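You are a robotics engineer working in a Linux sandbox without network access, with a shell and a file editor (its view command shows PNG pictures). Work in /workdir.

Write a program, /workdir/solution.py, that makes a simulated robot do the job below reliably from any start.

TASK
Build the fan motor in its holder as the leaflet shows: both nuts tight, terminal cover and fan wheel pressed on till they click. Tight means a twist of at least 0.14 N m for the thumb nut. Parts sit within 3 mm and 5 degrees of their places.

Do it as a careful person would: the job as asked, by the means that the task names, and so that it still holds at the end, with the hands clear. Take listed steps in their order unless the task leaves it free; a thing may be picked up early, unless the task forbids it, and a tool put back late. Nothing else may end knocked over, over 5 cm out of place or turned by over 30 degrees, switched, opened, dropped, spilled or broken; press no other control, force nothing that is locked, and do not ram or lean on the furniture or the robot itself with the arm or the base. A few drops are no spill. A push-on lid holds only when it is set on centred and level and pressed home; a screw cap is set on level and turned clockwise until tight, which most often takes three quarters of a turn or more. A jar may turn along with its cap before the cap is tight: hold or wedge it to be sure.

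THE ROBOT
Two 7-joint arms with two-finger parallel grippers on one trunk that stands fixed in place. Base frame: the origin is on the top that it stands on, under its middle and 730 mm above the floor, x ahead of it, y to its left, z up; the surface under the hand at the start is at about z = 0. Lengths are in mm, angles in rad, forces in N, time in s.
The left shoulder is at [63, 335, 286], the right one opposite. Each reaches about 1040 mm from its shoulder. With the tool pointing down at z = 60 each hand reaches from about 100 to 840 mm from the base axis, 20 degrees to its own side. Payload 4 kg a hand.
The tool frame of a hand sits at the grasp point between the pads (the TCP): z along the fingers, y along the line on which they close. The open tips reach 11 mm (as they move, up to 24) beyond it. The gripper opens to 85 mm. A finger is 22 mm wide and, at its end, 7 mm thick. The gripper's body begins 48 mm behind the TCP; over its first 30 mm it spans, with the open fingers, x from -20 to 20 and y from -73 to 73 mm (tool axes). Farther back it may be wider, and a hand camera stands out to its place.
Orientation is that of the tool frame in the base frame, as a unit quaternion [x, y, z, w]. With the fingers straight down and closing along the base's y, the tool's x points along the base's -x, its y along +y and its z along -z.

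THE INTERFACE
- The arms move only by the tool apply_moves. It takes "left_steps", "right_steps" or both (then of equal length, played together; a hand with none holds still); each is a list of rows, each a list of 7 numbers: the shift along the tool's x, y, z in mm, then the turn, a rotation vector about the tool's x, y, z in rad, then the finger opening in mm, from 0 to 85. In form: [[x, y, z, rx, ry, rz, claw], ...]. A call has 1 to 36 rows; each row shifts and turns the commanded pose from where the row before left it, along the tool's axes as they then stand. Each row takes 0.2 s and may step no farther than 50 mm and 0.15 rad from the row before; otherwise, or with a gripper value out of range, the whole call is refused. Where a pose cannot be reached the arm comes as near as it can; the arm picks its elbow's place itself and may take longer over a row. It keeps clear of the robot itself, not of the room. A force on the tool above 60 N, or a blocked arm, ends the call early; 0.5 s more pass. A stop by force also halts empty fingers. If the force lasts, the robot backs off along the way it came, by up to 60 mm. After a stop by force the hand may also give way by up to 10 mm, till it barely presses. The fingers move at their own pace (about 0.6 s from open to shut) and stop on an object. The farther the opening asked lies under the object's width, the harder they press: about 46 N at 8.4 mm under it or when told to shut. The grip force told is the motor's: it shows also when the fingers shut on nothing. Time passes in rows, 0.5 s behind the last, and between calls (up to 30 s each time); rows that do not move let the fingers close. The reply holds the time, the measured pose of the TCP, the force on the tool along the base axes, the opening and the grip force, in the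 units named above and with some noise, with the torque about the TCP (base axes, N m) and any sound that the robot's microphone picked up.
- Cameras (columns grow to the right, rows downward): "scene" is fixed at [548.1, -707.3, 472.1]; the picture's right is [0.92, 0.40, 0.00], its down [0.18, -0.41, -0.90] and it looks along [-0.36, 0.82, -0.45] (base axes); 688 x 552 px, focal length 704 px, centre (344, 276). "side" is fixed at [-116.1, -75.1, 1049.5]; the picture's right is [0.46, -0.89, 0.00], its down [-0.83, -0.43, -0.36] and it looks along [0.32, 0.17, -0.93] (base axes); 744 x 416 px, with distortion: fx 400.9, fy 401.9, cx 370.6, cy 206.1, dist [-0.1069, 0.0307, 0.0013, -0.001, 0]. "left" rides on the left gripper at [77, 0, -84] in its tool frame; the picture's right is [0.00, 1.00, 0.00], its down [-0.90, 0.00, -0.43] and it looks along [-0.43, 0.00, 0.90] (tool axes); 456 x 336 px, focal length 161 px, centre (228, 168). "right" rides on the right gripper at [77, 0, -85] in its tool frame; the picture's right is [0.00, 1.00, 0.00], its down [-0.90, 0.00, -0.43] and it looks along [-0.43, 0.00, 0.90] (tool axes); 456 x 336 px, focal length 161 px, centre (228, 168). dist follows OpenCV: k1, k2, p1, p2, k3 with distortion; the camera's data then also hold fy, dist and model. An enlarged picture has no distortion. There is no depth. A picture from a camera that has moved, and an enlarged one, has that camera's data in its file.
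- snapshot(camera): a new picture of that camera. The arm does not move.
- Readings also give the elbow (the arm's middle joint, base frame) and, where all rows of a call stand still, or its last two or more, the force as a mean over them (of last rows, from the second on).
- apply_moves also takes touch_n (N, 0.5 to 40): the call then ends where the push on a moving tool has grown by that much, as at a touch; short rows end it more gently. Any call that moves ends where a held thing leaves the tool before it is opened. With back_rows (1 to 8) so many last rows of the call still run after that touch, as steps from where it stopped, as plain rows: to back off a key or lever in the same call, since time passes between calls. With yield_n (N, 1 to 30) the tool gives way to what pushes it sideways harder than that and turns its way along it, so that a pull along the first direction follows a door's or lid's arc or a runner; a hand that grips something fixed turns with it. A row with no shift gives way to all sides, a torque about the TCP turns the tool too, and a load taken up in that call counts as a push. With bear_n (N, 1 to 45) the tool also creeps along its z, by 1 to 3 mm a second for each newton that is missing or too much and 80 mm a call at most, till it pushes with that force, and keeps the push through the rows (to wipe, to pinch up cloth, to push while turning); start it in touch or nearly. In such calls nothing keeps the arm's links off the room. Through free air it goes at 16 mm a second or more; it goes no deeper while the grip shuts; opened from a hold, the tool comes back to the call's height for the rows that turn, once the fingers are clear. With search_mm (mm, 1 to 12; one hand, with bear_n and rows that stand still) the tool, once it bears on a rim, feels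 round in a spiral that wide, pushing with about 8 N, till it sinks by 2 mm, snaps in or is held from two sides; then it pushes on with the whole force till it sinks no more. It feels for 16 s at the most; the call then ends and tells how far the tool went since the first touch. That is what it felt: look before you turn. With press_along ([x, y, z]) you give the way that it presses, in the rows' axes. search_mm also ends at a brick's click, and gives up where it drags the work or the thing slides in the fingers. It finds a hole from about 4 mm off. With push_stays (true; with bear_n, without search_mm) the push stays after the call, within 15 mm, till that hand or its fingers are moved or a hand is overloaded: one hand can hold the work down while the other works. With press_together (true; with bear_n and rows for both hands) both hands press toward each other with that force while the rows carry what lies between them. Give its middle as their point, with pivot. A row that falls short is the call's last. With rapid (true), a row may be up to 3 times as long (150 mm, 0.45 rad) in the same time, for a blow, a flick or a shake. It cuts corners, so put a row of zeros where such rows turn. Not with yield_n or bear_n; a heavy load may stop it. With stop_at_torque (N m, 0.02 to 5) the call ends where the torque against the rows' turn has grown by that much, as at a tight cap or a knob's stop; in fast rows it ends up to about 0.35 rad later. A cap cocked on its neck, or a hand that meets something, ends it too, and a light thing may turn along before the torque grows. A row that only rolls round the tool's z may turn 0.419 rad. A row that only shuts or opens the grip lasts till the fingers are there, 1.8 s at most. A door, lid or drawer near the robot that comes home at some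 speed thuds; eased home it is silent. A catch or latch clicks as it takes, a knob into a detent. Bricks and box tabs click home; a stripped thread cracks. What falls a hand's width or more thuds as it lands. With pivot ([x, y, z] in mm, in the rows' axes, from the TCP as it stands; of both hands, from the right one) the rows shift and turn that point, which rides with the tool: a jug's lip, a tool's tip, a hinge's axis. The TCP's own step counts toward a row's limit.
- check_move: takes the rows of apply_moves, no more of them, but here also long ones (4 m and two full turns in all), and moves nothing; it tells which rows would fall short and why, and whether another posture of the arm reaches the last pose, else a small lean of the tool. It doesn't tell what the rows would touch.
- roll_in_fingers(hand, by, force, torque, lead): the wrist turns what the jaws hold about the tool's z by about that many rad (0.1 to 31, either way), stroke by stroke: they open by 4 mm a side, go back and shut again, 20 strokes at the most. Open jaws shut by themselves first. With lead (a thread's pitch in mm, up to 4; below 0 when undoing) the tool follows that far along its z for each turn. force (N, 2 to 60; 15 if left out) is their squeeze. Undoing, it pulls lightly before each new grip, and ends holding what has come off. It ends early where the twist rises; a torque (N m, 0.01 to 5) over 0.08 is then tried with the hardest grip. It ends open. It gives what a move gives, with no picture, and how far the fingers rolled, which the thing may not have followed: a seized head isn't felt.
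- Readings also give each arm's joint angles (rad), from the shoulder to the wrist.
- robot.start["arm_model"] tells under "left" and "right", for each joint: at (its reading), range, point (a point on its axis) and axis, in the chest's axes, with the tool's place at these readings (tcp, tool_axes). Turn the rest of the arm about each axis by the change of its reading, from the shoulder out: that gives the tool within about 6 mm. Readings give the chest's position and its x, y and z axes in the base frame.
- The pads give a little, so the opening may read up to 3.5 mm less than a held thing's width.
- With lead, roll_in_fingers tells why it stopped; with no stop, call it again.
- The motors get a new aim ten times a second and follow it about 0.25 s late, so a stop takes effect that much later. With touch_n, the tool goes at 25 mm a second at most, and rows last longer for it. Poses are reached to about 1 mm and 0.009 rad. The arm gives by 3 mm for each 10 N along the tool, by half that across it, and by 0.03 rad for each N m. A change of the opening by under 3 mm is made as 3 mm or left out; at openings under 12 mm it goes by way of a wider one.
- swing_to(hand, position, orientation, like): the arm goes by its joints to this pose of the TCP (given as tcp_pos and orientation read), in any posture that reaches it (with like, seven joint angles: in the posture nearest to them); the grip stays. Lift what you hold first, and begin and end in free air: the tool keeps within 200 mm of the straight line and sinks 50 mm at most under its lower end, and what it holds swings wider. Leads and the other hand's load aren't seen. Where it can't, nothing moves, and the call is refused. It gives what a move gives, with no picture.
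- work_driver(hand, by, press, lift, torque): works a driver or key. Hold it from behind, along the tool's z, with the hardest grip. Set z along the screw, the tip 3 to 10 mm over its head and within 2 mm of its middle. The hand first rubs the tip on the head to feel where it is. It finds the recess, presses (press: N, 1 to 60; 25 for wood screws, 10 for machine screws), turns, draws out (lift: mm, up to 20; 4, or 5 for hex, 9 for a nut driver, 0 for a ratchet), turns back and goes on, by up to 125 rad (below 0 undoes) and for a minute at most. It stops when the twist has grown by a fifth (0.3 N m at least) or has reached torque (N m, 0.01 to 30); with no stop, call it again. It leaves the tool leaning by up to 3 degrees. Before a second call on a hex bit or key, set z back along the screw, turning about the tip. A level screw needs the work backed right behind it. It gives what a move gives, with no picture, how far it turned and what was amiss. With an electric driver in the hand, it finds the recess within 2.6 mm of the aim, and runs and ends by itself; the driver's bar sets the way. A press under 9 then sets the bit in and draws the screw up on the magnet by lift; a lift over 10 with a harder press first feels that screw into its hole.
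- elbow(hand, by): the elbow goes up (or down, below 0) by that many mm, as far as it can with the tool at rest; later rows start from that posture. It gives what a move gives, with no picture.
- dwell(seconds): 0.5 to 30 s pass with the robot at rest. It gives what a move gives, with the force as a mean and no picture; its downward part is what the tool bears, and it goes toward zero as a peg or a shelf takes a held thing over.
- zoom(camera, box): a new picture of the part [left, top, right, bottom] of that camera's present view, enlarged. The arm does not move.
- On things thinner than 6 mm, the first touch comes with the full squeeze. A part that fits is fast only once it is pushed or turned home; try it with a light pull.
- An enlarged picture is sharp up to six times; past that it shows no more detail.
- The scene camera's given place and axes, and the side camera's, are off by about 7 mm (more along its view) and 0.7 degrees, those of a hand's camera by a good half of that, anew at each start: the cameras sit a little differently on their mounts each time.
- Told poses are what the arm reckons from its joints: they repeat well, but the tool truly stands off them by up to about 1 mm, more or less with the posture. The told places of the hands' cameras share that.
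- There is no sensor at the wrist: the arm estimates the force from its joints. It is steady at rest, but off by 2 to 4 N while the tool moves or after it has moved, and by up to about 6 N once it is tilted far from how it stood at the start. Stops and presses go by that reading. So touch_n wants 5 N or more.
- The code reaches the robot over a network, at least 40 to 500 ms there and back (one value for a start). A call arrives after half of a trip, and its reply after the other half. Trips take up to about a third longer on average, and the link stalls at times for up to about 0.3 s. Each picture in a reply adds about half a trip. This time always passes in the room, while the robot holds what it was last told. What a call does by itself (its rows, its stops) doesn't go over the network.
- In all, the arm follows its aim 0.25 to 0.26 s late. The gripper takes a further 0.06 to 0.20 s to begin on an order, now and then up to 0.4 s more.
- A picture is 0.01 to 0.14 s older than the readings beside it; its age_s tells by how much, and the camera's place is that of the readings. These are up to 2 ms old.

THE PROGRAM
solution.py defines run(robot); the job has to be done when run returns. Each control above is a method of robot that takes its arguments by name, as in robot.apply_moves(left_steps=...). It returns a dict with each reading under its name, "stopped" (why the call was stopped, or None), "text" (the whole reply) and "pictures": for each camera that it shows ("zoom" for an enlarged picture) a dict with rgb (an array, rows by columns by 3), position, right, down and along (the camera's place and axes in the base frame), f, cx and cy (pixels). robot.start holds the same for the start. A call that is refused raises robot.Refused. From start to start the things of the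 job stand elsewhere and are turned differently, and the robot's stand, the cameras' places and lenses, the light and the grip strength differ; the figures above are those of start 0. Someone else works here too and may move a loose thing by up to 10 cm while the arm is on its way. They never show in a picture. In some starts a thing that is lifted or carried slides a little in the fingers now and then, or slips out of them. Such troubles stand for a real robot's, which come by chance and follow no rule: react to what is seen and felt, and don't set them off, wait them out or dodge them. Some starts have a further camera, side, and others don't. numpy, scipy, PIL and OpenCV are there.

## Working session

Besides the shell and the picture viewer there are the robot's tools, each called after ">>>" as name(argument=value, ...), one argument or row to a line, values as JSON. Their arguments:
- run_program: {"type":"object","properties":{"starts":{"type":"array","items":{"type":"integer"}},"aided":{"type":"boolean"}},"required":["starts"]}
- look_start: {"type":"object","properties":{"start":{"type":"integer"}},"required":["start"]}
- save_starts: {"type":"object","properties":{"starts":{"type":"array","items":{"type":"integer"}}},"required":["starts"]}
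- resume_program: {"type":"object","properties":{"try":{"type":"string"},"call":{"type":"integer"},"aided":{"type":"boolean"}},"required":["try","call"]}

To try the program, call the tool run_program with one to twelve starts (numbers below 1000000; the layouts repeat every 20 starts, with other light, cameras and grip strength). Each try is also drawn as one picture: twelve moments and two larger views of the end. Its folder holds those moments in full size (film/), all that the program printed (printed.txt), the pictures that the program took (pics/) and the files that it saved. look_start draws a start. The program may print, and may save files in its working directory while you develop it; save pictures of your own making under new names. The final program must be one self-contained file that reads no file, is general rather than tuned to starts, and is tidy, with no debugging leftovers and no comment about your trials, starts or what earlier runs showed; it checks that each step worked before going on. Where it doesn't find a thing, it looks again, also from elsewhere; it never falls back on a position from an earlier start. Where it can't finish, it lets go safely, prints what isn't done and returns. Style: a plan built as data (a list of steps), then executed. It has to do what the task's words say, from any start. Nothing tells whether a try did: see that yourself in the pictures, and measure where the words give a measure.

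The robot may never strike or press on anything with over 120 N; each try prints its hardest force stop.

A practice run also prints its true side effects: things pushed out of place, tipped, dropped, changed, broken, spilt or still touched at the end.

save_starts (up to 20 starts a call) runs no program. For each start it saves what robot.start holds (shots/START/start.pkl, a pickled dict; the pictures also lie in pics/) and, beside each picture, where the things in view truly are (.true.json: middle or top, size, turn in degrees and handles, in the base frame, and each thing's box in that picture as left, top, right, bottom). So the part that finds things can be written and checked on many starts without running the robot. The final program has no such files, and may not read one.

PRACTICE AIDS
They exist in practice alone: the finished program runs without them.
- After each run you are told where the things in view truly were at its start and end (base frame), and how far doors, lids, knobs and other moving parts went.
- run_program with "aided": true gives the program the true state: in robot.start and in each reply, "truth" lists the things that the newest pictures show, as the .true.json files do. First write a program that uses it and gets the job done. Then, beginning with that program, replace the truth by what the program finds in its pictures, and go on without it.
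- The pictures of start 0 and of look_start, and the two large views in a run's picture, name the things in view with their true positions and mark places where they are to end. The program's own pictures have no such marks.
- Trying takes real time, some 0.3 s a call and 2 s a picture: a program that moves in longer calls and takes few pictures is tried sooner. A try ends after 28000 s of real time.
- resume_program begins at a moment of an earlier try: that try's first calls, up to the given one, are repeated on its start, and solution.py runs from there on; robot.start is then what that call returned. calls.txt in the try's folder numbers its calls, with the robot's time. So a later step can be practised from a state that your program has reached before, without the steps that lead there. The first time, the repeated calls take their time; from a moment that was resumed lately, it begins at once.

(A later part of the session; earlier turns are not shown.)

```bash
cd /workdir && cat src/a_geometry.py src/b_shapes.py src/c_vision.py
```

```text
"""Builds the fan motor in its holder, following the leaflet.

The parts are found with the hand cameras by fitting their shapes to the edges in the pictures.
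PLAN lists the leaflet's steps; each is carried out and then checked. Lengths are in mm.
"""
import itertools
from dataclasses import dataclass, field

import cv2
import numpy as np
from scipy import ndimage
from scipy.spatial.transform import Rotation


# ---------------------------------------------------------------- poses (4 x 4 matrices)

def shift(x=0.0, y=0.0, z=0.0):
    pose = np.eye(4)
    pose[:3, 3] = x, y, z
    return pose


def turn(x=0.0, y=0.0, z=0.0):
    """The turn by a rotation vector, in rad."""
    pose = np.eye(4)
    pose[:3, :3] = cv2.Rodrigues(np.array([x, y, z], float))[0]
    return pose


def twist(six):
    return shift(*six[:3]) @ turn(*six[3:6])


def inverse(pose):
    back = np.eye(4)
    back[:3, :3] = pose[:3, :3].T
    back[:3, 3] = -pose[:3, :3].T @ pose[:3, 3]
    return back


def moved(pose, points):
    return np.asarray(points, float) @ pose[:3, :3].T + pose[:3, 3]


def rotation_vector(pose):
    return Rotation.from_matrix(pose[:3, :3]).as_rotvec()


def heading(pose):
    return np.arctan2(pose[1, 0], pose[0, 0])


def tilt(pose):
    return np.arccos(np.clip(pose[2, 2], -1, 1))


def distance(a, b):
    return float(np.linalg.norm(a[:3, 3] - b[:3, 3]))


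def standing(x, y, yaw=0.0, z=0.0):
    return shift(x, y, z) @ turn(z=yaw)


def pointing_down(yaw, pitch=0.0, roll=0.0):
    """Tool orientation. At yaw 0 the camera is on the robot's side; pitch leans the wrist away from it."""
    return turn(z=yaw) @ turn(y=pitch) @ turn(x=roll) @ np.diag([-1.0, 1.0, -1.0, 1.0])


def unit(vectors):
    return vectors / np.maximum(np.linalg.norm(vectors, axis=-1, keepdims=True), 1e-9)
# ---------------------------------------------------------------- shapes of the parts

def outline(half, corner, spacing):
    """Points along a rounded rectangle about the origin, with their outward normals."""
    points, normals = [], []
    core = np.array(half) - corner
    for k, signs in enumerate(((1, 1), (-1, 1), (-1, -1), (1, -1))):
        centre = core * signs
        count = int(np.ceil(corner * np.pi / 2 / spacing)) if corner > 0.9 else 0
        for angle in (k + (np.arange(count) + 0.5) / max(count, 1)) * np.pi / 2:
            normals.append((np.cos(angle), np.sin(angle)))
            points.append(centre + corner * np.array(normals[-1]))
        normal = np.array([-np.sin(k * np.pi / 2), np.cos(k * np.pi / 2)])
        length = 2 * core[k % 2]
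        count = int(round(length / spacing))
        for along in (np.arange(count) + 0.5) * length / max(count, 1):
            normals.append(normal)
            points.append(centre + corner * normal + along * np.array([-normal[1], normal[0]]))
    return np.array(points), np.array(normals)


@dataclass
class Prism:
    """An upright prism over a rounded rectangle. `shows` names its edges that are looked for."""
    half: tuple
    z: tuple
    corner: float = 0.0
    at: tuple = (0.0, 0.0)
    holes: tuple = ()
    shows: str = "top bottom sides holes"

    def distance(self, points, holes=False):
        x = np.abs(points[..., 0] - self.at[0]) - self.half[0] + self.corner
        y = np.abs(points[..., 1] - self.at[1]) - self.half[1] + self.corner
        flat = np.hypot(np.maximum(x, 0), np.maximum(y, 0)) + np.minimum(np.maximum(x, y), 0) - self.corner
        for hx, hy, radius in self.holes if holes else ():
            flat = np.maximum(flat, radius - np.hypot(points[..., 0] - hx, points[..., 1] - hy))
        z = np.maximum(self.z[0] - points[..., 2], points[..., 2] - self.z[1])
        return np.hypot(np.maximum(flat, 0), np.maximum(z, 0)) + np.minimum(np.maximum(flat, z), 0)

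    def hides(self, points, eye):
        """Which of the points lie behind this prism as seen from the eye."""
        rays = eye - points
        rays[np.abs(rays) < 1e-9] = 1e-9
        low = (np.r_[np.subtract(self.at, self.half), self.z[0]] - points) / rays
        high = (np.r_[np.add(self.at, self.half), self.z[1]] - points) / rays
        enter = np.maximum(np.minimum(low, high).max(1), 0)
        leave = np.minimum(np.maximum(low, high).min(1), 1)
        hidden = enter < leave
        if hidden.any() and (self.corner or self.holes):
            along = np.linspace(enter[hidden], leave[hidden], 10).T[:, :, None]
            probes = points[hidden, None] + along * rays[hidden, None]
            hidden[hidden] = (self.distance(probes, holes=True) < 1e-6).any(1)
        return hidden

    def rims(self, spacing):
        """Level edges, each as points, directions, and the way out of the material."""
        loops = []
        points, normals = outline(self.half, self.corner, spacing)
        for name, z, up in (("bottom", self.z[0], 0.3), ("top", self.z[1], 1.0)):
            if name in self.shows:
                loops.append((points + self.at, normals, z, up))
        for x, y, radius in self.holes if "holes" in self.shows else ():
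            points, normals = outline((radius, radius), radius, min(spacing, radius / 2.5))
            loops.append((points + (x, y), -normals, self.z[1], 1.0))
        return [np.column_stack([p, np.full(len(p), z), -n[:, 1], n[:, 0], 0 * n[:, 0], n, np.full(len(p), up)])
                for p, n, z, up in loops]

    def flanks(self, eye, spacing):
        """Upright edges: sharp corners, and where a round corner turns away from the eye."""
        if "sides" not in self.shows:
            return []
        heights = np.arange(self.z[0] + spacing, self.z[1] - spacing / 2, 1.5 * spacing)
        lines = []
        for signs in itertools.product((1, -1), repeat=2):
            centre = self.at + (np.array(self.half) - self.corner) * signs
            normals = [unit(np.array(signs, float))]
            if self.corner:
                towards = eye[:2] - centre
                span = np.linalg.norm(towards)
                opening = np.arccos(min(1.0, self.corner / span))
                angles = np.arctan2(towards[1], towards[0]) + np.array([opening, -opening])
                normals = [n for n in np.column_stack([np.cos(angles), np.sin(angles)])
                           if (n * signs >= 0).all() and span > 2 * self.corner + 15]
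            lines += [[(*(centre + self.corner * n), z, 0, 0, 1, *n, 0) for z in heights] for n in normals]
        return [np.array(line) for line in lines if line]


def disc(radius, low, high, bore=0.0, at=(0.0, 0.0), shows="top bottom sides holes"):
    return Prism((radius, radius), (low, high), radius, at, ((*at, bore),) if bore else (), shows)


def bevelled(radius, low, high, bore=0.0, at=(0.0, 0.0), bevel=0.5, foot=True, mouth=0.6):
    """A ring or pin with bevelled top edges."""
    return [disc(radius, low + (bevel if foot else 0), high - bevel, bore, at),
            disc(radius - bevel, high - bevel, high, bore and bore + mouth, at, "top holes")]


@dataclass
class Shape:
    prisms: list
    spacing: float = 1.2
    curves: list = field(default_factory=list)

    def __post_init__(self):
        self.rims = self.curves + [rim for prism in self.prisms for rim in prism.rims(self.spacing)]
        self.height = max(prism.z[1] for prism in self.prisms)
        low = np.min([np.subtract(prism.at, prism.half) for prism in self.prisms], 0)
        high = np.max([np.add(prism.at, prism.half) for prism in self.prisms], 0)
        self.corners = np.array(list(itertools.product(*zip(low, high), (0.0, self.height))))
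        self.middle = self.corners.mean(0)
        self.radius = np.linalg.norm(high - low) / 2

    def edges(self, eye):
        return self.rims + [line for prism in self.prisms for line in prism.flanks(eye, self.spacing)]

    def distance(self, points):
        return np.min([prism.distance(points) for prism in self.prisms], 0)

    def hides(self, points, eye):
        return np.any([prism.hides(points, eye) for prism in self.prisms], 0)


STUD = 28.0
STUD_TOP = 92.0
STUD_HOLES = ((-STUD, 0, 2.8), (STUD, 0, 2.8))
TERMINAL = 47.0

SHAPES = {
    "bracket": Shape(
        [Prism((58, 55), (6, 14), 3, (0, 15), tuple((x, y, 2.75) for x in (-48, 48) for y in (-28, 58)), "top holes"),
         Prism((10, 5), (14, 40), 0, (0, 47), shows="top")]
        + [prism for x in (-STUD, STUD) for prism in (disc(2.5, 14, 90.5, at=(x, 0), shows="sides"),
                                                      disc(1.5, 90.5, STUD_TOP, at=(x, 0), shows="top"))], 2.5),
    "bush": Shape(bevelled(8, 0, 12, 2.8)),
    "spacer": Shape(bevelled(6, 0, 19, 2.8), 1.0),
    "collar": Shape(bevelled(7.5, 0, 8, 3.25)),
    "nut": Shape([disc(7, 0, 8)] + bevelled(10.7, 8, 20, 2.5)),
    "cover": Shape([Prism((10.5, 6.5), (0, 14))]),
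    "bridge": Shape([Prism((38, 11), (0, 8), 8)] + bevelled(8, 8, 11, 3.2, foot=False)
                    + [prism for x in (-STUD, STUD) for prism in bevelled(6, 8, 14, 2.8, (x, 0), foot=False)], 1.5),
    "strap": Shape([Prism((38, 11), (0, 8), 8, holes=STUD_HOLES)] + bevelled(8, 8, 11, 3.2, foot=False), 1.5),
    "stator": Shape(
        [Prism((36, 25), (0, 14), 6, holes=STUD_HOLES + ((0, 0, 15.6),)),
         Prism((16, 14), (0, 21), 4, (0, 46), shows=""), Prism((8, 4), (21, 27), 0, (0, TERMINAL), shows="top"),
         Prism((6, 0.5), (27, 30), 0, (0, TERMINAL), shows="")]
        + [prism for sign in (-1, 1) for prism in (Prism((5, 15.5), (0, 14), 0, (sign * 24.5, 40.5)),
                                                   Prism((1, 16), (0, 25), 0, (sign * 18, 47), shows="top"))], 2.0),
    "rotor": Shape([disc(3, 0, 18, shows="sides"), disc(15, 18, 32)] + bevelled(7.5, 32, 42, foot=False)
                   + [disc(3, 42, 75, shows="bottom sides"), disc(2, 75, 76, shows="top")]),
    "fan": Shape([disc(11, 0, 28, shows="")] + bevelled(11, 28, 48, bevel=1.0, foot=False), 2.0),
}


def finger_shape(opening):
    """What the fingers hide, in the tool frame."""
    face, tip = opening / 2, tip_reach(opening)
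    return Shape([Prism(half, z, at=(0, sign * y), shows="") for sign in (1, -1) for half, z, y in (
        ((12, 5), (tip - 12, tip + 1), face + 5.1), ((12.5, 8), (tip - 38, tip - 12), face + 8.1),
        ((21, 20), (-75, tip - 38), max(face - 25, 0) + 21))])
# ---------------------------------------------------------------- fitting shapes to pictures

class View:
    """A picture, the pose of its camera, and its colour edges."""

    def __init__(self, picture, camera, blinds=()):
        self.rgb = picture["rgb"]
        self.focal = picture["f"]
        self.centre = np.array([picture["cx"], picture["cy"]]) - 0.5
        self.size = np.array(self.rgb.shape[1::-1])
        self.camera = camera
        self.blinds = list(blinds)
        self.tone = np.log(self.rgb.astype(np.float32) + 16)
        self._slopes = {}

    def pixels(self, local):
        """Where points given in the camera's frame show."""
        return local[..., :2] / np.maximum(local[..., 2:], 1.0) * self.focal + self.centre

    def project(self, points):
        return self.pixels(moved(inverse(self.camera), points))

    def covers(self, pixels, margin=3):
        return np.all((pixels > margin) & (pixels < self.size - 1 - margin), -1)

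    def scale(self, point):
        """Pixels per mm at that point."""
        return self.focal / max(moved(inverse(self.camera), point)[2], 1.0)

    def slopes(self, blur):
        if blur not in self._slopes:
            soft = cv2.GaussianBlur(self.tone, (0, 0), blur)
            self._slopes[blur] = [cv2.Sobel(soft, cv2.CV_32F, 1 - k, k) * (0.31 * np.hypot(blur, 0.8)) for k in (0, 1)]
        return self._slopes[blur]

    def contrast(self, pixels, normals, blur):
        """The step in log colour across the normals, for pixels of shape (rows, columns, 2)."""
        pixels = pixels.astype(np.float32)
        dx, dy = (cv2.remap(slope, pixels, None, cv2.INTER_LINEAR) for slope in self.slopes(blur))
        return np.sqrt(((dx * normals[..., :1] + dy * normals[..., 1:]) ** 2).mean(-1))

    def unhidden(self, points, others=()):
        free = self.covers(self.project(points))
        for shape, pose in [*self.blinds, *others]:
            back = inverse(pose)
            free[free] = ~shape.hides(moved(back, points[free]), moved(back, self.camera[:3, 3]))
        return free

    def edges(self, shape, pose, others=()):
        """The shape's edge points that can be seen, with their directions, in the shape's frame."""
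        edges = np.vstack(shape.edges(moved(inverse(pose), self.camera[:3, 3])))
        free = self.unhidden(moved(pose, edges[:, :3] + 0.25 * edges[:, 6:]), [(shape, pose), *others])
        return edges[free, :6]

    def trace(self, edges, to_camera):
        """Pixels of edge points, and the normals of the edges there."""
        pixels = self.pixels(moved(to_camera, edges[:, :3]))
        along = unit(self.pixels(moved(to_camera, edges[:, :3] + 0.2 * edges[:, 3:6])) - pixels)
        return pixels, along[:, ::-1] * (-1, 1)

    def nearest_edges(self, pixels, normals, reach):
        """For each pixel, how far along its normal the likeliest edge lies, and that edge's contrast."""
        steps = np.linspace(-1.6, 1.6, 33) * reach
        blur = 0.7 if reach < 5 else 1.2
        profile = self.contrast(pixels[:, None] + steps[:, None] * normals[:, None], normals[:, None], blur)
        before, here, after = profile[:, :-2], profile[:, 1:-1], profile[:, 2:]
        merit = (here >= before) * (here > after) * np.sqrt(here) * np.exp(-0.5 * (steps[1:-1] / (0.7 * reach)) ** 2)
        best = (np.arange(len(pixels)), merit.argmax(1))
        bend = np.minimum(before[best] - 2 * here[best] + after[best], -1e-9)
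        fine = np.clip(0.5 * (before[best] - after[best]) / bend, -0.5, 0.5) * (steps[1] - steps[0])
        return steps[1:-1][best[1]] + fine, here[best] * (merit[best] > 0)


@dataclass
class Fit:
    values: np.ndarray
    support: float
    count: int
    spread: np.ndarray
    pose: np.ndarray = None


def fit_edges(sights, sigmas, start=None, reaches=(8, 5, 3, 2, 1.5, 1.5)):
    """Adjusts unknowns, each zero give or take its sigma, till the edges of shapes lie on those of pictures.

    A sight is (view, shape, others, to_camera), where to_camera(unknowns) gives the shape's pose in the
    camera's frame and `others` are (shape, pose) pairs that may hide it.
    """
    sigmas = np.asarray(sigmas, float)
    values = np.zeros(len(sigmas)) if start is None else np.array(start, float)
    free = np.flatnonzero(sigmas > 0)
    support, spread, edges = np.zeros(0), sigmas.copy(), []
    for round_, reach in enumerate(reaches):
        if round_ % 3 == 0:
            edges = [view.edges(shape, view.camera @ to_camera(values), others)
                     for view, shape, others, to_camera in sights]
        slopes, offsets, contrasts = [], [], []
        for (view, _, _, to_camera), points in zip(sights, edges):
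            if len(points) == 0:
                continue
            pixels, normals = view.trace(points, to_camera(values))
            nudged = [view.pixels(moved(to_camera(values + 1e-3 * sigmas * (np.arange(len(values)) == k)),
                                        points[:, :3])) for k in free]
            slopes.append(np.stack([((other - pixels) * normals).sum(1) * 1e3 for other in nudged], 1))
            offset, contrast = view.nearest_edges(pixels, normals, reach)
            offsets.append(offset)
            contrasts.append(contrast)
        if not slopes:
            break
        slope, offset, contrast = np.vstack(slopes), np.concatenate(offsets), np.concatenate(contrasts)
        clear = np.clip((contrast - 0.025) / 0.08, 0, 1)
        step = np.zeros(len(free))
        for _ in range(4):
            weight = clear / (1 + ((offset - slope @ step) / (0.4 * reach)) ** 2) ** 2 / 1.5 ** 2
            normal = slope.T @ (slope * weight[:, None]) + np.eye(len(free))
            step = np.linalg.solve(normal, slope.T @ (weight * offset) - values[free] / sigmas[free])
        values[free] += step * sigmas[free]
        spread[free] = np.sqrt(np.diag(np.linalg.inv(normal))) * sigmas[free]
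        support = clear * (np.abs(offset - slope @ step) < 1.3)
    return Fit(values, float(support.mean()) if len(support) else 0.0, len(support), spread)


def search_edges(view, edges, poses, blur):
    """For each of the poses, how well the edge points lie on edges of the picture."""
    to_camera = inverse(view.camera) @ poses
    points = np.einsum("kij,nj->kni", to_camera[:, :3, :3], edges[:, :3]) + to_camera[:, None, :3, 3]
    pixels = view.pixels(points)
    along = unit(view.pixels(points + 0.2 * np.einsum("kij,nj->kni", to_camera[:, :3, :3], edges[:, 3:6])) - pixels)
    contrast = view.contrast(pixels, along[..., ::-1] * (-1, 1), blur)
    return (contrast / (contrast + 0.15)).mean(1)
```

```bash
cd /workdir && cat src/d_arms.py src/e_hands.py
```

```text
# ---------------------------------------------------------------- the robot's own shape and reach

CAMERA_MOUNT = np.array([[0.0, -0.9027, -0.4303, 77.0],
                         [1.0, 0.0, 0.0, 0.0],
                         [0.0, -0.4303, 0.9027, -84.4],
                         [0.0, 0.0, 0.0, 1.0]])
CAMERA_MOUNT[:3, :3] = Rotation.from_matrix(CAMERA_MOUNT[:3, :3]).as_matrix()
WRIST_BEHIND_TCP = 309.0


def tip_reach(opening):
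    """How far the finger tips stand beyond the TCP: the fingers swing on links."""
    return np.sqrt(57.5 ** 2 - (opening / 2 - 5.7) ** 2) - 33.2


def finger_balls(opening):
    """Balls (x, y, z, radius) that fill the two fingers, in the tool frame."""
    face, tip = opening / 2, tip_reach(opening)
    side = [(x, face + 3.5, tip - 3.5, 3.5) for x in (-7.5, -2.5, 2.5, 7.5)]
    side += [(x, face + 5, tip - 11, 5) for x in (-6, 0, 6)]
    side += [(x, face + 7, tip - z, 7) for x in (-4, 4) for z in (21, 32)]
    side += [(0, face + 16, tip - 47, 16), (0, face + 28, tip - 55, 15), (0, 42 + opening / 8, -65, 23)]
    return np.array([(x, sign * y, z, r) for x, y, z, r in side for sign in (1, -1)])


HAND_BALLS = np.array([(0, 0, -80, 36), (0, 0, -112, 42), (0, 0, -150, 42), (0, 0, -190, 42), (0, 0, -230, 42),
                       (0, 0, -270, 45), (0, 0, -309, 50), (82, 0, -94, 22), (55, 0, -110, 15),
                       (-52, 0, -100, 28), (60, 25, -180, 28), (60, -25, -180, 28)], float)


def hand_balls(opening):
    return np.vstack([HAND_BALLS, finger_balls(opening)])


def rod(start, end, radius, spacing=25.0):
    start, end = np.asarray(start, float), np.asarray(end, float)
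    centres = np.linspace(start, end, int(np.linalg.norm(end - start) / spacing) + 2)
    return np.column_stack([centres, np.full(len(centres), radius)])


def placed(pose, balls):
    return np.column_stack([moved(pose, balls[:, :3]), balls[:, 3]])


def gap(balls, others):
    """The least distance between two sets of balls; the first set may have leading batch axes."""
    flat = balls.reshape(-1, 4)
    squares = (flat[:, :3] ** 2).sum(1)[:, None] + (others[:, :3] ** 2).sum(1) - 2 * flat[:, :3] @ others[:, :3].T
    gaps = (np.sqrt(np.maximum(squares, 0)) - others[:, 3]).min(1) - flat[:, 3]
    return gaps.reshape(balls.shape[:-1]).min(-1)


MAST_BALLS = np.vstack([rod((0, 0, 5), (0, 0, 60), 48), rod((-13, 0, 108), (-150, 0, 730), 23),
                        [(-170, 0, 800, 130)]] + [rod((-110, y, 99), (58, y, 99), 13, 12) for y in (-17, 0, 17)])


class Arm:
    """Kinematics of one arm, from the model that the robot gives at the start."""

    def __init__(self, side, start):
        model = start["arm_model"][side]
        chest, axes = np.array(start["chest position"]), np.array(start["chest axes"])
        self.zero = np.array(model["at"])
        self.limits = np.array(model["range"])
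        self.points = chest + np.array(model["point"]) @ axes
        self.axes = unit(np.array(model["axis"]) @ axes)
        self.tool = shift(*(chest + np.array(model["tcp"]) @ axes))
        self.tool[:3, :3] = Rotation.from_matrix((np.array(model["tool_axes"]) @ axes).T).as_matrix()
        self.shoulder = np.array([*self.points[0, :2], self.points[1, 2]])
        self.column = rod((*self.shoulder[:2], 0), self.shoulder, 50)

    def chain(self, joints):
        """The tool pose, and a point on each joint's axis with that axis."""
        pose, points, axes = np.eye(4), [], []
        for point, axis, angle in zip(self.points, self.axes, np.asarray(joints) - self.zero):
            points.append(pose[:3, :3] @ point + pose[:3, 3])
            axes.append(pose[:3, :3] @ axis)
            link = turn(*(axis * angle))
            link[:3, 3] = point - link[:3, :3] @ point
            pose = pose @ link
        return pose @ self.tool, np.array(points), np.array(axes)

    def links(self, joints):
        """The tool pose and balls that fill the upper arm and the forearm."""
        tool, points, _ = self.chain(joints)
        return tool, rod(points[1], points[3], 50, 35), rod(points[3], points[5], 47, 35)

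    def in_reach(self, wrists):
        span = np.linalg.norm(wrists - self.shoulder, axis=-1)
        return (span > 268) & (span < 712)

    def solve(self, tool, elbow_out=0.0, near=None):
        """Joint angles for a tool pose, the elbow up and that far beside the arm's plane. None if out of reach."""
        wrist = moved(tool, (0, 0, -WRIST_BEHIND_TCP))
        if not self.in_reach(wrist):
            return None
        ahead = wrist - self.shoulder
        across = unit(np.array([-ahead[1], ahead[0], 0.0]))
        if near is None:
            joints = np.array([np.arctan2(ahead[1], ahead[0]) * np.sign(self.axes[0, 2]), 0.5, 0, 1.7, 0, 0.94, 0])
            reached, _, axes = self.chain(joints)
            joints[6] = np.arctan2(np.cross(reached[:3, 0], tool[:3, 0]) @ axes[6], reached[:3, 0] @ tool[:3, 0])
        else:
            joints = np.array(near, float)
        for _ in range(40):
            reached, points, axes = self.chain(joints)
            error = np.r_[tool[:3, 3] - reached[:3, 3], 300 * rotation_vector(tool @ inverse(reached)),
                          elbow_out - (points[3] - self.shoulder) @ across]
            if np.abs(error).max() < 0.5:
                break
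            elbow = np.r_[np.cross(axes[:3], points[3] - points[:3]) @ across, np.zeros(4)]
            slope = np.vstack([np.cross(axes, reached[:3, 3] - points).T, 300 * axes.T, elbow])
            step = np.linalg.solve(slope.T @ slope + 100 * np.eye(7), slope.T @ error)
            joints += step * min(1.0, 0.4 / np.abs(step).max())
        if near is None:
            joints[6] = (joints[6] + np.pi) % (2 * np.pi) - np.pi
        margin = np.array([0.3, 0.3, 0.3, 0.04, 0.3, 0.1, 0.2])
        within = np.all((joints > self.limits[:, 0] + margin) & (joints < self.limits[:, 1] - margin))
        return joints if within and joints[5] > 0.2 and np.abs(error[:6]).max() < 2 else None
# ---------------------------------------------------------------- moving a hand and taking pictures

class Trouble(Exception):
    """A step did not go as planned."""


class Hand:
    """One arm with its gripper and camera. `readings` is shared by both hands and holds the last reply."""

    def __init__(self, robot, side, readings):
        self.robot, self.side, self.readings = robot, side, readings
        self.sign = 1 if side == "left" else -1
        self.arm = Arm(side, robot.start)
        self.aim = self.tool
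        self.claw = 85.0
        self.lens = np.eye(4)
        picture = robot.start["pictures"][side]
        self.wide = View(picture, np.eye(4))

    @property
    def tool(self):
        pose = shift(*self.readings[self.side + "_tcp_pos"])
        pose[:3, :3] = Rotation.from_quat(self.readings[self.side + "_orientation"]).as_matrix()
        return pose

    @property
    def joints(self):
        return np.array(self.readings[self.side + "_joint angles"])

    @property
    def opening(self):
        return self.readings[self.side + "_gripper_width"]

    @property
    def force(self):
        return np.array(self.readings[self.side + "_wrist_force"])

    def call(self, control, **arguments):
        reply = getattr(self.robot, control)(**arguments)
        self.readings.update(reply)
        return reply

    def rows(self, start, goals, step):
        """Rows that lead in straight lines through the goals."""
        rows = []
        for goal in goals:
            spin = rotation_vector(inverse(start) @ goal)
            most_turn = 0.4 if np.hypot(*spin[:2]) < 1e-6 and distance(start, goal) < 1e-6 else 0.14
            count = int(np.ceil(max(1, distance(start, goal) / step, np.linalg.norm(spin) / most_turn)))
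            stride = (goal[:3, 3] - start[:3, 3]) / count
            for k in range(count):
                axes = (start @ turn(*(spin * k / count)))[:3, :3]
                rows.append([*map(float, stride @ axes), *map(float, spin / count), float(self.claw)])
            start = goal
        return rows

    def go(self, *goals, claw=None, step=40.0, rest=0, **options):
        """Moves through the tool poses and rests for some rows. Returns the reply."""
        self.claw = self.claw if claw is None else float(np.clip(claw, 0, 85))
        rows = self.rows(self.aim, goals, step) + [[0.0] * 6 + [self.claw]] * rest
        for first in range(0, len(rows), 36):
            reply = self.call("apply_moves", **{self.side + "_steps": rows[first:first + 36]}, **options)
            if reply["stopped"]:
                break
        self.aim = self.tool if reply["stopped"] or "bear_n" in options else (goals or [self.aim])[-1]
        return reply

    def swing(self, goal, joints):
        reply = self.call("swing_to", hand=self.side, position=goal[:3, 3].tolist(), like=joints.tolist(),
                          orientation=Rotation.from_matrix(goal[:3, :3]).as_quat().tolist())
        self.aim = self.tool if reply["stopped"] else goal
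        return reply

    def zoom(self, box):
        picture = self.robot.zoom(camera=self.side, box=[float(edge) for edge in box])["pictures"]["zoom"]
        told = shift(*picture["position"])
        told[:3, :3] = Rotation.from_matrix(np.array([picture[k] for k in ("right", "down", "along")]).T).as_matrix()
        tool = told @ inverse(CAMERA_MOUNT)
        view = View(picture, told @ self.lens, [(finger_shape(self.opening), tool)])
        view.tool = tool
        return view

    def look(self, points, margin=5.0):
        """An enlarged picture that shows the points, with a margin in mm."""
        local = moved(inverse(self.tool @ CAMERA_MOUNT @ self.lens), points)
        pixels = self.wide.pixels(local)
        low, high = pixels.min(0), pixels.max(0)
        size = high - low + 2 * margin * self.wide.focal / max(local[:, 2].min(), 50)
        size = self.wide.size * np.clip((size / self.wide.size).max(), 1 / 6, 0.99)
        corner = np.clip((low + high - size) / 2, 0, self.wide.size - size)
        return self.zoom([*corner, *(corner + size)])
```

```bash
cd /workdir && for f in rec.py collect.py ld.py cal.py dims.py rect.py mont.py; do echo "#### $f"; cat tmp/$f; done
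```

```text
#### rec.py
import pickle as _pk, time as _time, traceback as _tb
class Recorder:
    def __init__(s,robot):
        s._r=robot; s.start=robot.start; s.Refused=robot.Refused; s.log=[]; s.tag=''; s.npic=0
    def __getattr__(s,name):
        def f(**kw):
            try: r=getattr(s._r,name)(**kw)
            except s.Refused as e:
                s.log.append(dict(name=name,kw=kw,refused=str(e),tag=s.tag)); print('  REFUSED',name,e); raise
            q={k:v for k,v in r.items() if k!='pictures'}
            q['pictures']={c:{k:v for k,v in p.items() if k!='rgb'} for c,p in r.get('pictures',{}).items()}
            s.npic+=len(q['pictures'])
            s.log.append(dict(name=name,kw=kw,reply=q,tag=s.tag))
            return r
        return f
    def dump(s):
        _pk.dump(dict(start=s.start,log=s.log),open('log.pkl','wb'))
#### collect.py
def run(robot):
    robot=Recorder(robot)
    try: collect(robot)
    finally: robot.dump()
def collect(robot):
    R=dict(robot.start); H={s:Hand(robot,s,R) for s in('left','right')}
    def sw(h,T):
        for e in (0,60,-60):
            q=h.arm.solve(T,e)
            if q is not None: break
        if q is None: print('no ik',T[:3,3]); return False
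        h.swing(T,q); return True
    T={}
    for t in robot.start['truth']: T[(t['name'],tuple(t['centre']))]=t
    for h in H.values():
        for x,y,yaw in ((140,215,0),(420,215,12)):
            robot.tag='survey'
            tool=pointing_down(np.radians(yaw)*h.sign); tool=shift(*(np.array([x,y*h.sign,450])-moved(tool,CAMERA_MOUNT[:3,3])))@tool
            sw(h,tool); print(h.side,R['time'],h.joints)
            h.zoom([0,0,228,168]); h.zoom([228,0,456,168])
    if FULL:
        b=[t for t in T.values() if t['name']=='fan bracket'][0]; B=standing(b['centre'][0]-15,b['centre'][1],-np.pi/2)
        for h in H.values():
            o=H['left' if h.side=='right' else 'right']
            sw(o,shift(420,400*o.sign,380)@pointing_down(-o.sign*0.5))
            robot.tag='calib'
            for yaw,off,z,pit in ((-90,77,150,0),(-90,0,165,0),(-180,0,165,0),(-270,0,165,0),(-270,77,150,0),(-270,60,170,-20),(-270,0,150,25)):
                D=pointing_down(np.radians(yaw),np.radians(pit))
                tool=shift(*(B[:3,3]+[0,0,z]+off*np.array([np.cos(np.radians(yaw)),np.sin(np.radians(yaw)),0])))@D
                if sw(h,tool): h.look(moved(B,SHAPES['bracket'].corners[::2]+[0,0,12]),10)
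            for t in T.values():
                k=t['name'].split()[-1].replace('wheel','fan'); c=t['centre']
                if k not in SHAPES or k=='bracket' or (c[1]>b['centre'][1])!=(h.sign>0): continue
                if np.hypot(c[0]-60,c[1]-330*h.sign)<170 or np.hypot(*c[:2])<150 or c[0]>480: continue
                robot.tag='part '+k+' %s %s %s'%(c[0],c[1],t['yaw'])
                for yaw,off,z in ((-45*h.sign,60,130),(-45*h.sign,0,t['size'][2]+45),(-45*h.sign-100*h.sign,-10,t['size'][2]+45)):
                    tool=shift(c[0]+off*np.cos(np.radians(yaw)),c[1]+off*np.sin(np.radians(yaw)),max(z,125 if np.hypot(c[0]-B[0,3],c[1]-B[1,3])<130 else 0))@pointing_down(np.radians(yaw))
                    if h.arm.solve(tool) is None: continue
                    if off==60: sw(h,tool)
                    else: h.go(tool,rest=3)
                    r=max(t['size'][:2])/2
                    h.look([[c[0]+dx,c[1]+dy,dz] for dx,dy in((r,0),(-r,0),(0,r),(0,-r)) for dz in (0,t['size'][2])],9)
                h.go(shift(z=160-h.aim[2,3])@h.aim)
#### ld.py
import pickle,glob,json,sys
sys.path.insert(0,'/workdir/tmp')
from sol import *
def load(run):
    d=pickle.load(open(run+'/log.pkl','rb'))
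    files=[f for f in sorted(glob.glob(run+'/pics/*.png'),key=lambda f:int(f.split('/')[-1].split('_')[0])) if not f.split('/')[-1].startswith('000_')]
    out=[];R=dict(d['start']);k=0
    for i,e in enumerate(d['log']):
        if 'reply' not in e: continue
        R.update({a:b for a,b in e['reply'].items() if a!='pictures'})
        for c,p in e['reply']['pictures'].items():
            p=dict(p);p['file']=files[k];k+=1
            side=e['kw'].get('camera')
            out.append(dict(pic=p,side=side,tag=e['tag'],R=dict(R),call=i+1,extra=e.get('extra')))
    return d,out
def told(p):
    T=shift(*p['position']);T[:3,:3]=Rotation.from_matrix(np.array([p[k] for k in('right','down','along')]).T).as_matrix();return T
def view(o,lens=np.eye(4),tcp=False):
    p=dict(o['pic']);p['rgb']=cv2.imread(p['file'])[:,:,::-1].copy()
    T=told(p)
    if o['side'] not in('left','right'): return View(p,T)
    tool=T@inverse(CAMERA_MOUNT)
    if tcp: tool[:3,3]=o['R'][o['side']+'_tcp_pos']
    v=View(p,tool@CAMERA_MOUNT@lens,[(finger_shape(o['R'][o['side']+'_gripper_width']),tool)]);v.tool=tool;return v
def draw(v,items,scale=1,gamma=0.7,text=''):
    im=(255*(v.rgb[:,:,::-1]/255.)**gamma).astype(np.uint8)
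    im=cv2.resize(im,None,fx=scale,fy=scale,interpolation=cv2.INTER_CUBIC)
    for it in items:
        shape,pose=it[:2]
        e=v.edges(shape,pose,it[2] if len(it)>2 else ())
        for u in (v.project(moved(pose,e[:,:3]))+0.5)*scale-0.5:
            cv2.circle(im,(int(u[0]*16),int(u[1]*16)),14 if scale>1 else 8,(255,0,255),-1,cv2.LINE_AA,4)
    if text: cv2.putText(im,text,(3,14),0,0.45,(0,255,255),1)
    return im
def truth(layout):
    T={}
    for f in sorted(glob.glob(f'/workdir/shots/{layout%20}/pics/*.true.json')):
        for t in json.load(open(f))['things']: T[(t['name'],tuple(t['centre']))]=t
    out=[]
    for t in T.values():
        k=t['name'].split()[-1].replace('wheel','fan')
        if k in SHAPES:
            P=standing(*t['centre'][:2],np.radians(t['yaw']))
            if k=='stator': P=P@shift(y=-19)
            if k=='bracket': P=P@shift(y=-15)
            out.append((k,P))
    return out
def mont(ims,cols,out='/workdir/tmp/m.png'):
    ims=list(ims)
    while len(ims)%cols: ims.append(np.zeros_like(ims[0]))
    cv2.imwrite(out,np.vstack([np.hstack(ims[i:i+cols]) for i in range(0,len(ims),cols)]))
np.set_printoptions(precision=2,suppress=True,linewidth=170)
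#### cal.py
from ld import *
def calib(obs,B0,tcp=False,zs=0.7):
    V=[view(o,tcp=tcp) for o in obs]; S=SHAPES['bracket']
    # coarse: each view on its own
    def sight(v): return (v,S,(),lambda x,v=v: inverse(v.camera@twist(x[:6]))@B0@twist(x[6:]))
    sig=[5,5,5,.01,.01,.01,3,3,zs,.002,.002,.02]
    f=fit_edges([sight(v) for v in V],sig,reaches=(20,14,10,8,5,3,2,2,1.5,1.5))
    return f,V
if __name__=='__main__':
  ims=[]
  for run,b in (('008_start2',(339,60)),('008_start4',(339,110))):
    d,obs=load('../runs/'+run); B0=standing(*b,-np.pi/2)
    for side in('left','right'):
        oo=[o for o in obs if o['tag']=='calib' and o['side']==side]
        for tcp in (False,True):
            f,V=calib(oo,B0,tcp)
            x=f.values; lens=twist(x[:6]);B=B0@twist(x[6:])
            print(run,side,'tcp' if tcp else 'cam',len(oo),'lens',x[:3],np.degrees(x[3:6]),'B',B[:3,3],np.degrees(x[9:]),'sup',round(f.support,2))
            res=[]
            for o in oo:
                v=view(o,lens,tcp); g=fit_edges([(v,SHAPES['bracket'],(),lambda x:inverse(v.camera)@shift(*x[:3])@B@turn(*x[3:]))],[2,2,2,1e-5,1e-5,.01]); res.append(g.values[:3])
                if run=='008_start2' and side=='left' and not tcp: ims.append(draw(v,[(SHAPES['bracket'],B)]))
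            print('   ',' '.join(str(r) for r in res))
  d,obs=load('../runs/008_start2')
  mont(ims[:6]+[draw(view(o),[]) for o in obs[:6]],3)
#### dims.py
from ld import *
import sol,copy
from cal import calib
def loopshape(loop):
    s=copy.copy(SHAPES['bush']); s.prisms=[Prism((.01,.01),(-50,-49),shows='')]; s.rims=[loop]; return s
def refine(shape,views,reaches=(5,4,3,2,2,1.5,1.5),zs=1.0):
    "views: (view,pose). Alternates between view poses and rim sizes."
    rims=[r.copy() for r in shape.rims]; out=[]
    n=len(rims); nv=len(views)
    cs=[(r[:,:3].max(0)+r[:,:3].min(0))/2 for r in rims]; hs=[(r[:,:3].max(0)-r[:,:3].min(0))/2 for r in rims]
    J=[];
    x=np.zeros(5*n+4*nv); sig=np.r_[np.tile([1,1,.7,.7,zs],n),np.tile([.4,.4,.25,.01],nv)]
    def aff(k,a):
        A=np.eye(4);A[0,0]=1+a[0]/hs[k][0];A[1,1]=1+a[1]/hs[k][1]
        return shift(*(cs[k]+a[2:5]))@A@shift(*-cs[k])
    vis={}
    for reach in reaches:
        H=np.diag(1/sig**2);g=-x/sig**2;sup=np.zeros((n,2))
        for j,(v,P) in enumerate(views):
            iv=inverse(v.camera)
            for k in range(n):
                idx=np.r_[5*k:5*k+5,5*n+4*j:5*n+4*j+4]
                f=lambda a: iv@shift(*a[5:8])@P@turn(z=a[8])@aff(k,a[:5])
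                if (j,k) not in vis: vis[j,k]=v.edges(loopshape(rims[k]),P,[(shape,P)])
                e=vis[j,k]
                if not len(e): continue
                a=x[idx];px,nr=v.trace(e,f(a));off,con=v.nearest_edges(px,nr,reach)
                S=np.stack([((v.pixels(moved(f(a+1e-3*np.eye(9)[i]),e[:,:3]))-px)*nr).sum(1)*1e3 for i in range(9)],1)
                w=np.clip((con-.025)/.08,0,1)/(1+(off/(.5*reach))**2)**2
                H[np.ix_(idx,idx)]+=S.T@(S*w[:,None]);g[idx]+=S.T@(w*off);sup[k]+=[w.sum(),len(w)]
        x+=np.linalg.solve(H,g)
    for k in range(n):
        a=x[5*k:5*k+5]
        ex=0
        print(f'  rim{k} c{cs[k]} h{hs[k][:2]} d_half{a[:2]} d_c{a[2:4]} dz {a[4]:.2f} sup {sup[k,0]/max(sup[k,1],1):.2f} n{int(sup[k,1])}')
    return x
def lenses():
    L={}
    for run,b in (('008_start2',(339,60)),('008_start4',(339,110))):
        d,obs=load('../runs/'+run); B0=standing(*b,-np.pi/2)
        for side in('left','right'):
            oo=[o for o in obs if o['tag']=='calib' and o['side']==side]
            f,V=calib(oo,B0,True,zs=2); x=f.values
            L[run,side]=(twist(x[:6]),B0@twist(x[6:]),oo,obs); print(run,side,x[:3],np.degrees(x[3:6]),x[6:9],round(f.support,2))
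    return L
if __name__=='__main__':
    L=lenses(); pickle.dump(L,open('lens.pkl','wb'))
    refine(SHAPES['bracket'],[(view(o,l,True),B) for l,B,oo,_ in L.values() for o in oo],zs=2)
#### rect.py
import pickle,numpy as np,cv2,sys
def load(f): return pickle.load(open(f,'rb'))['pic']
def projN(p,X):
    d=X-p['position']; z=d@p['along']
    return np.stack([p['cx']+p['f']*(d@p['right'])/z, p['cy']+p['f']*(d@p['down'])/z],-1)
def rect(p,c,u,v,hu,hv,s,grid=5):
    "picture of the plane through c spanned by u (to the right) and v (up)"
    a=np.arange(-hu*s,hu*s+1)/s; b=-np.arange(-hv*s,hv*s+1)/s
    X=np.array(c,float)+a[None,:,None]*np.array(u)+b[:,None,None]*np.array(v)
    uv=projN(p,X).astype(np.float32)-0.5
    im=cv2.remap(p['rgb'][:,:,::-1].copy(),uv[...,0],uv[...,1],cv2.INTER_CUBIC)
    im=(255*(im/255.)**0.7).astype(np.uint8)
    for g in np.arange(-(hu//grid)*grid,hu+.1,grid):
        x=int(round((g+hu)*s)); cv2.line(im,(x,0),(x,6),(0,255,255),1); cv2.putText(im,f'{g:.0f}',(x-8,18),0,0.33,(0,255,255),1)
        for h in np.arange(-(hv//grid)*grid,hv+.1,grid):
            cv2.circle(im,(x,int(round((hv-h)*s))),1,(255,0,255),-1)
    for h in np.arange(-(hv//grid)*grid,hv+.1,grid):
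        y=int(round((hv-h)*s)); cv2.putText(im,f'{h:.0f}',(0,y+4),0,0.33,(0,255,255),1)
    return im
def top(p,c,yaw,hu,hv,s,grid=5):
    a=np.radians(yaw); return rect(p,c,[np.cos(a),np.sin(a),0],[-np.sin(a),np.cos(a),0],hu,hv,s,grid)
def side(p,c,hu,hv,s,grid=5):
    d=np.array(c)-p['position']; d[2]=0; d/=np.linalg.norm(d)
    return rect(p,c,[d[1],-d[0],0],[0,0,1],hu,hv,s,grid)
def pack(ims,out,W=1400):
    rows=[];cur=[];w=0
    for im in ims:
        if w+im.shape[1]>W and cur: rows.append(cur);cur=[];w=0
        cur.append(im);w+=im.shape[1]
    rows.append(cur)
    H=sum(max(i.shape[0] for i in r) for r in rows); W=max(sum(i.shape[1] for i in r) for r in rows)
    o=np.zeros((H,W,3),np.uint8);y=0
    for r in rows:
        x=0
        for i in r: o[y:y+i.shape[0],x:x+i.shape[1]]=i;x+=i.shape[1]
        y+=max(i.shape[0] for i in r)
    cv2.imwrite(out,o)
#### mont.py
import sys,cv2,numpy as np
def mont(files,out,cols=3,scale=1.0,label=True):
    ims=[]
    for f in files:
        im=cv2.imread(f) if isinstance(f,str) else f
        if im is None: im=np.zeros((336,456,3),np.uint8)
        im=cv2.resize(im,(int(456*scale),int(336*scale)),interpolation=cv2.INTER_CUBIC if im.shape[1]<456*scale else cv2.INTER_AREA)
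        if label and isinstance(f,str): cv2.putText(im,f.split('/')[-1][:-4],(3,14),0,0.45,(0,255,255),1)
        ims.append(im)
    while len(ims)%cols: ims.append(np.zeros_like(ims[0]))
    cv2.imwrite(out,np.vstack([np.hstack(ims[i:i+cols]) for i in range(0,len(ims),cols)]))
if __name__=='__main__':
    mont(sys.argv[3:],'/workdir/tmp/m.png',int(sys.argv[1]),float(sys.argv[2]))
```

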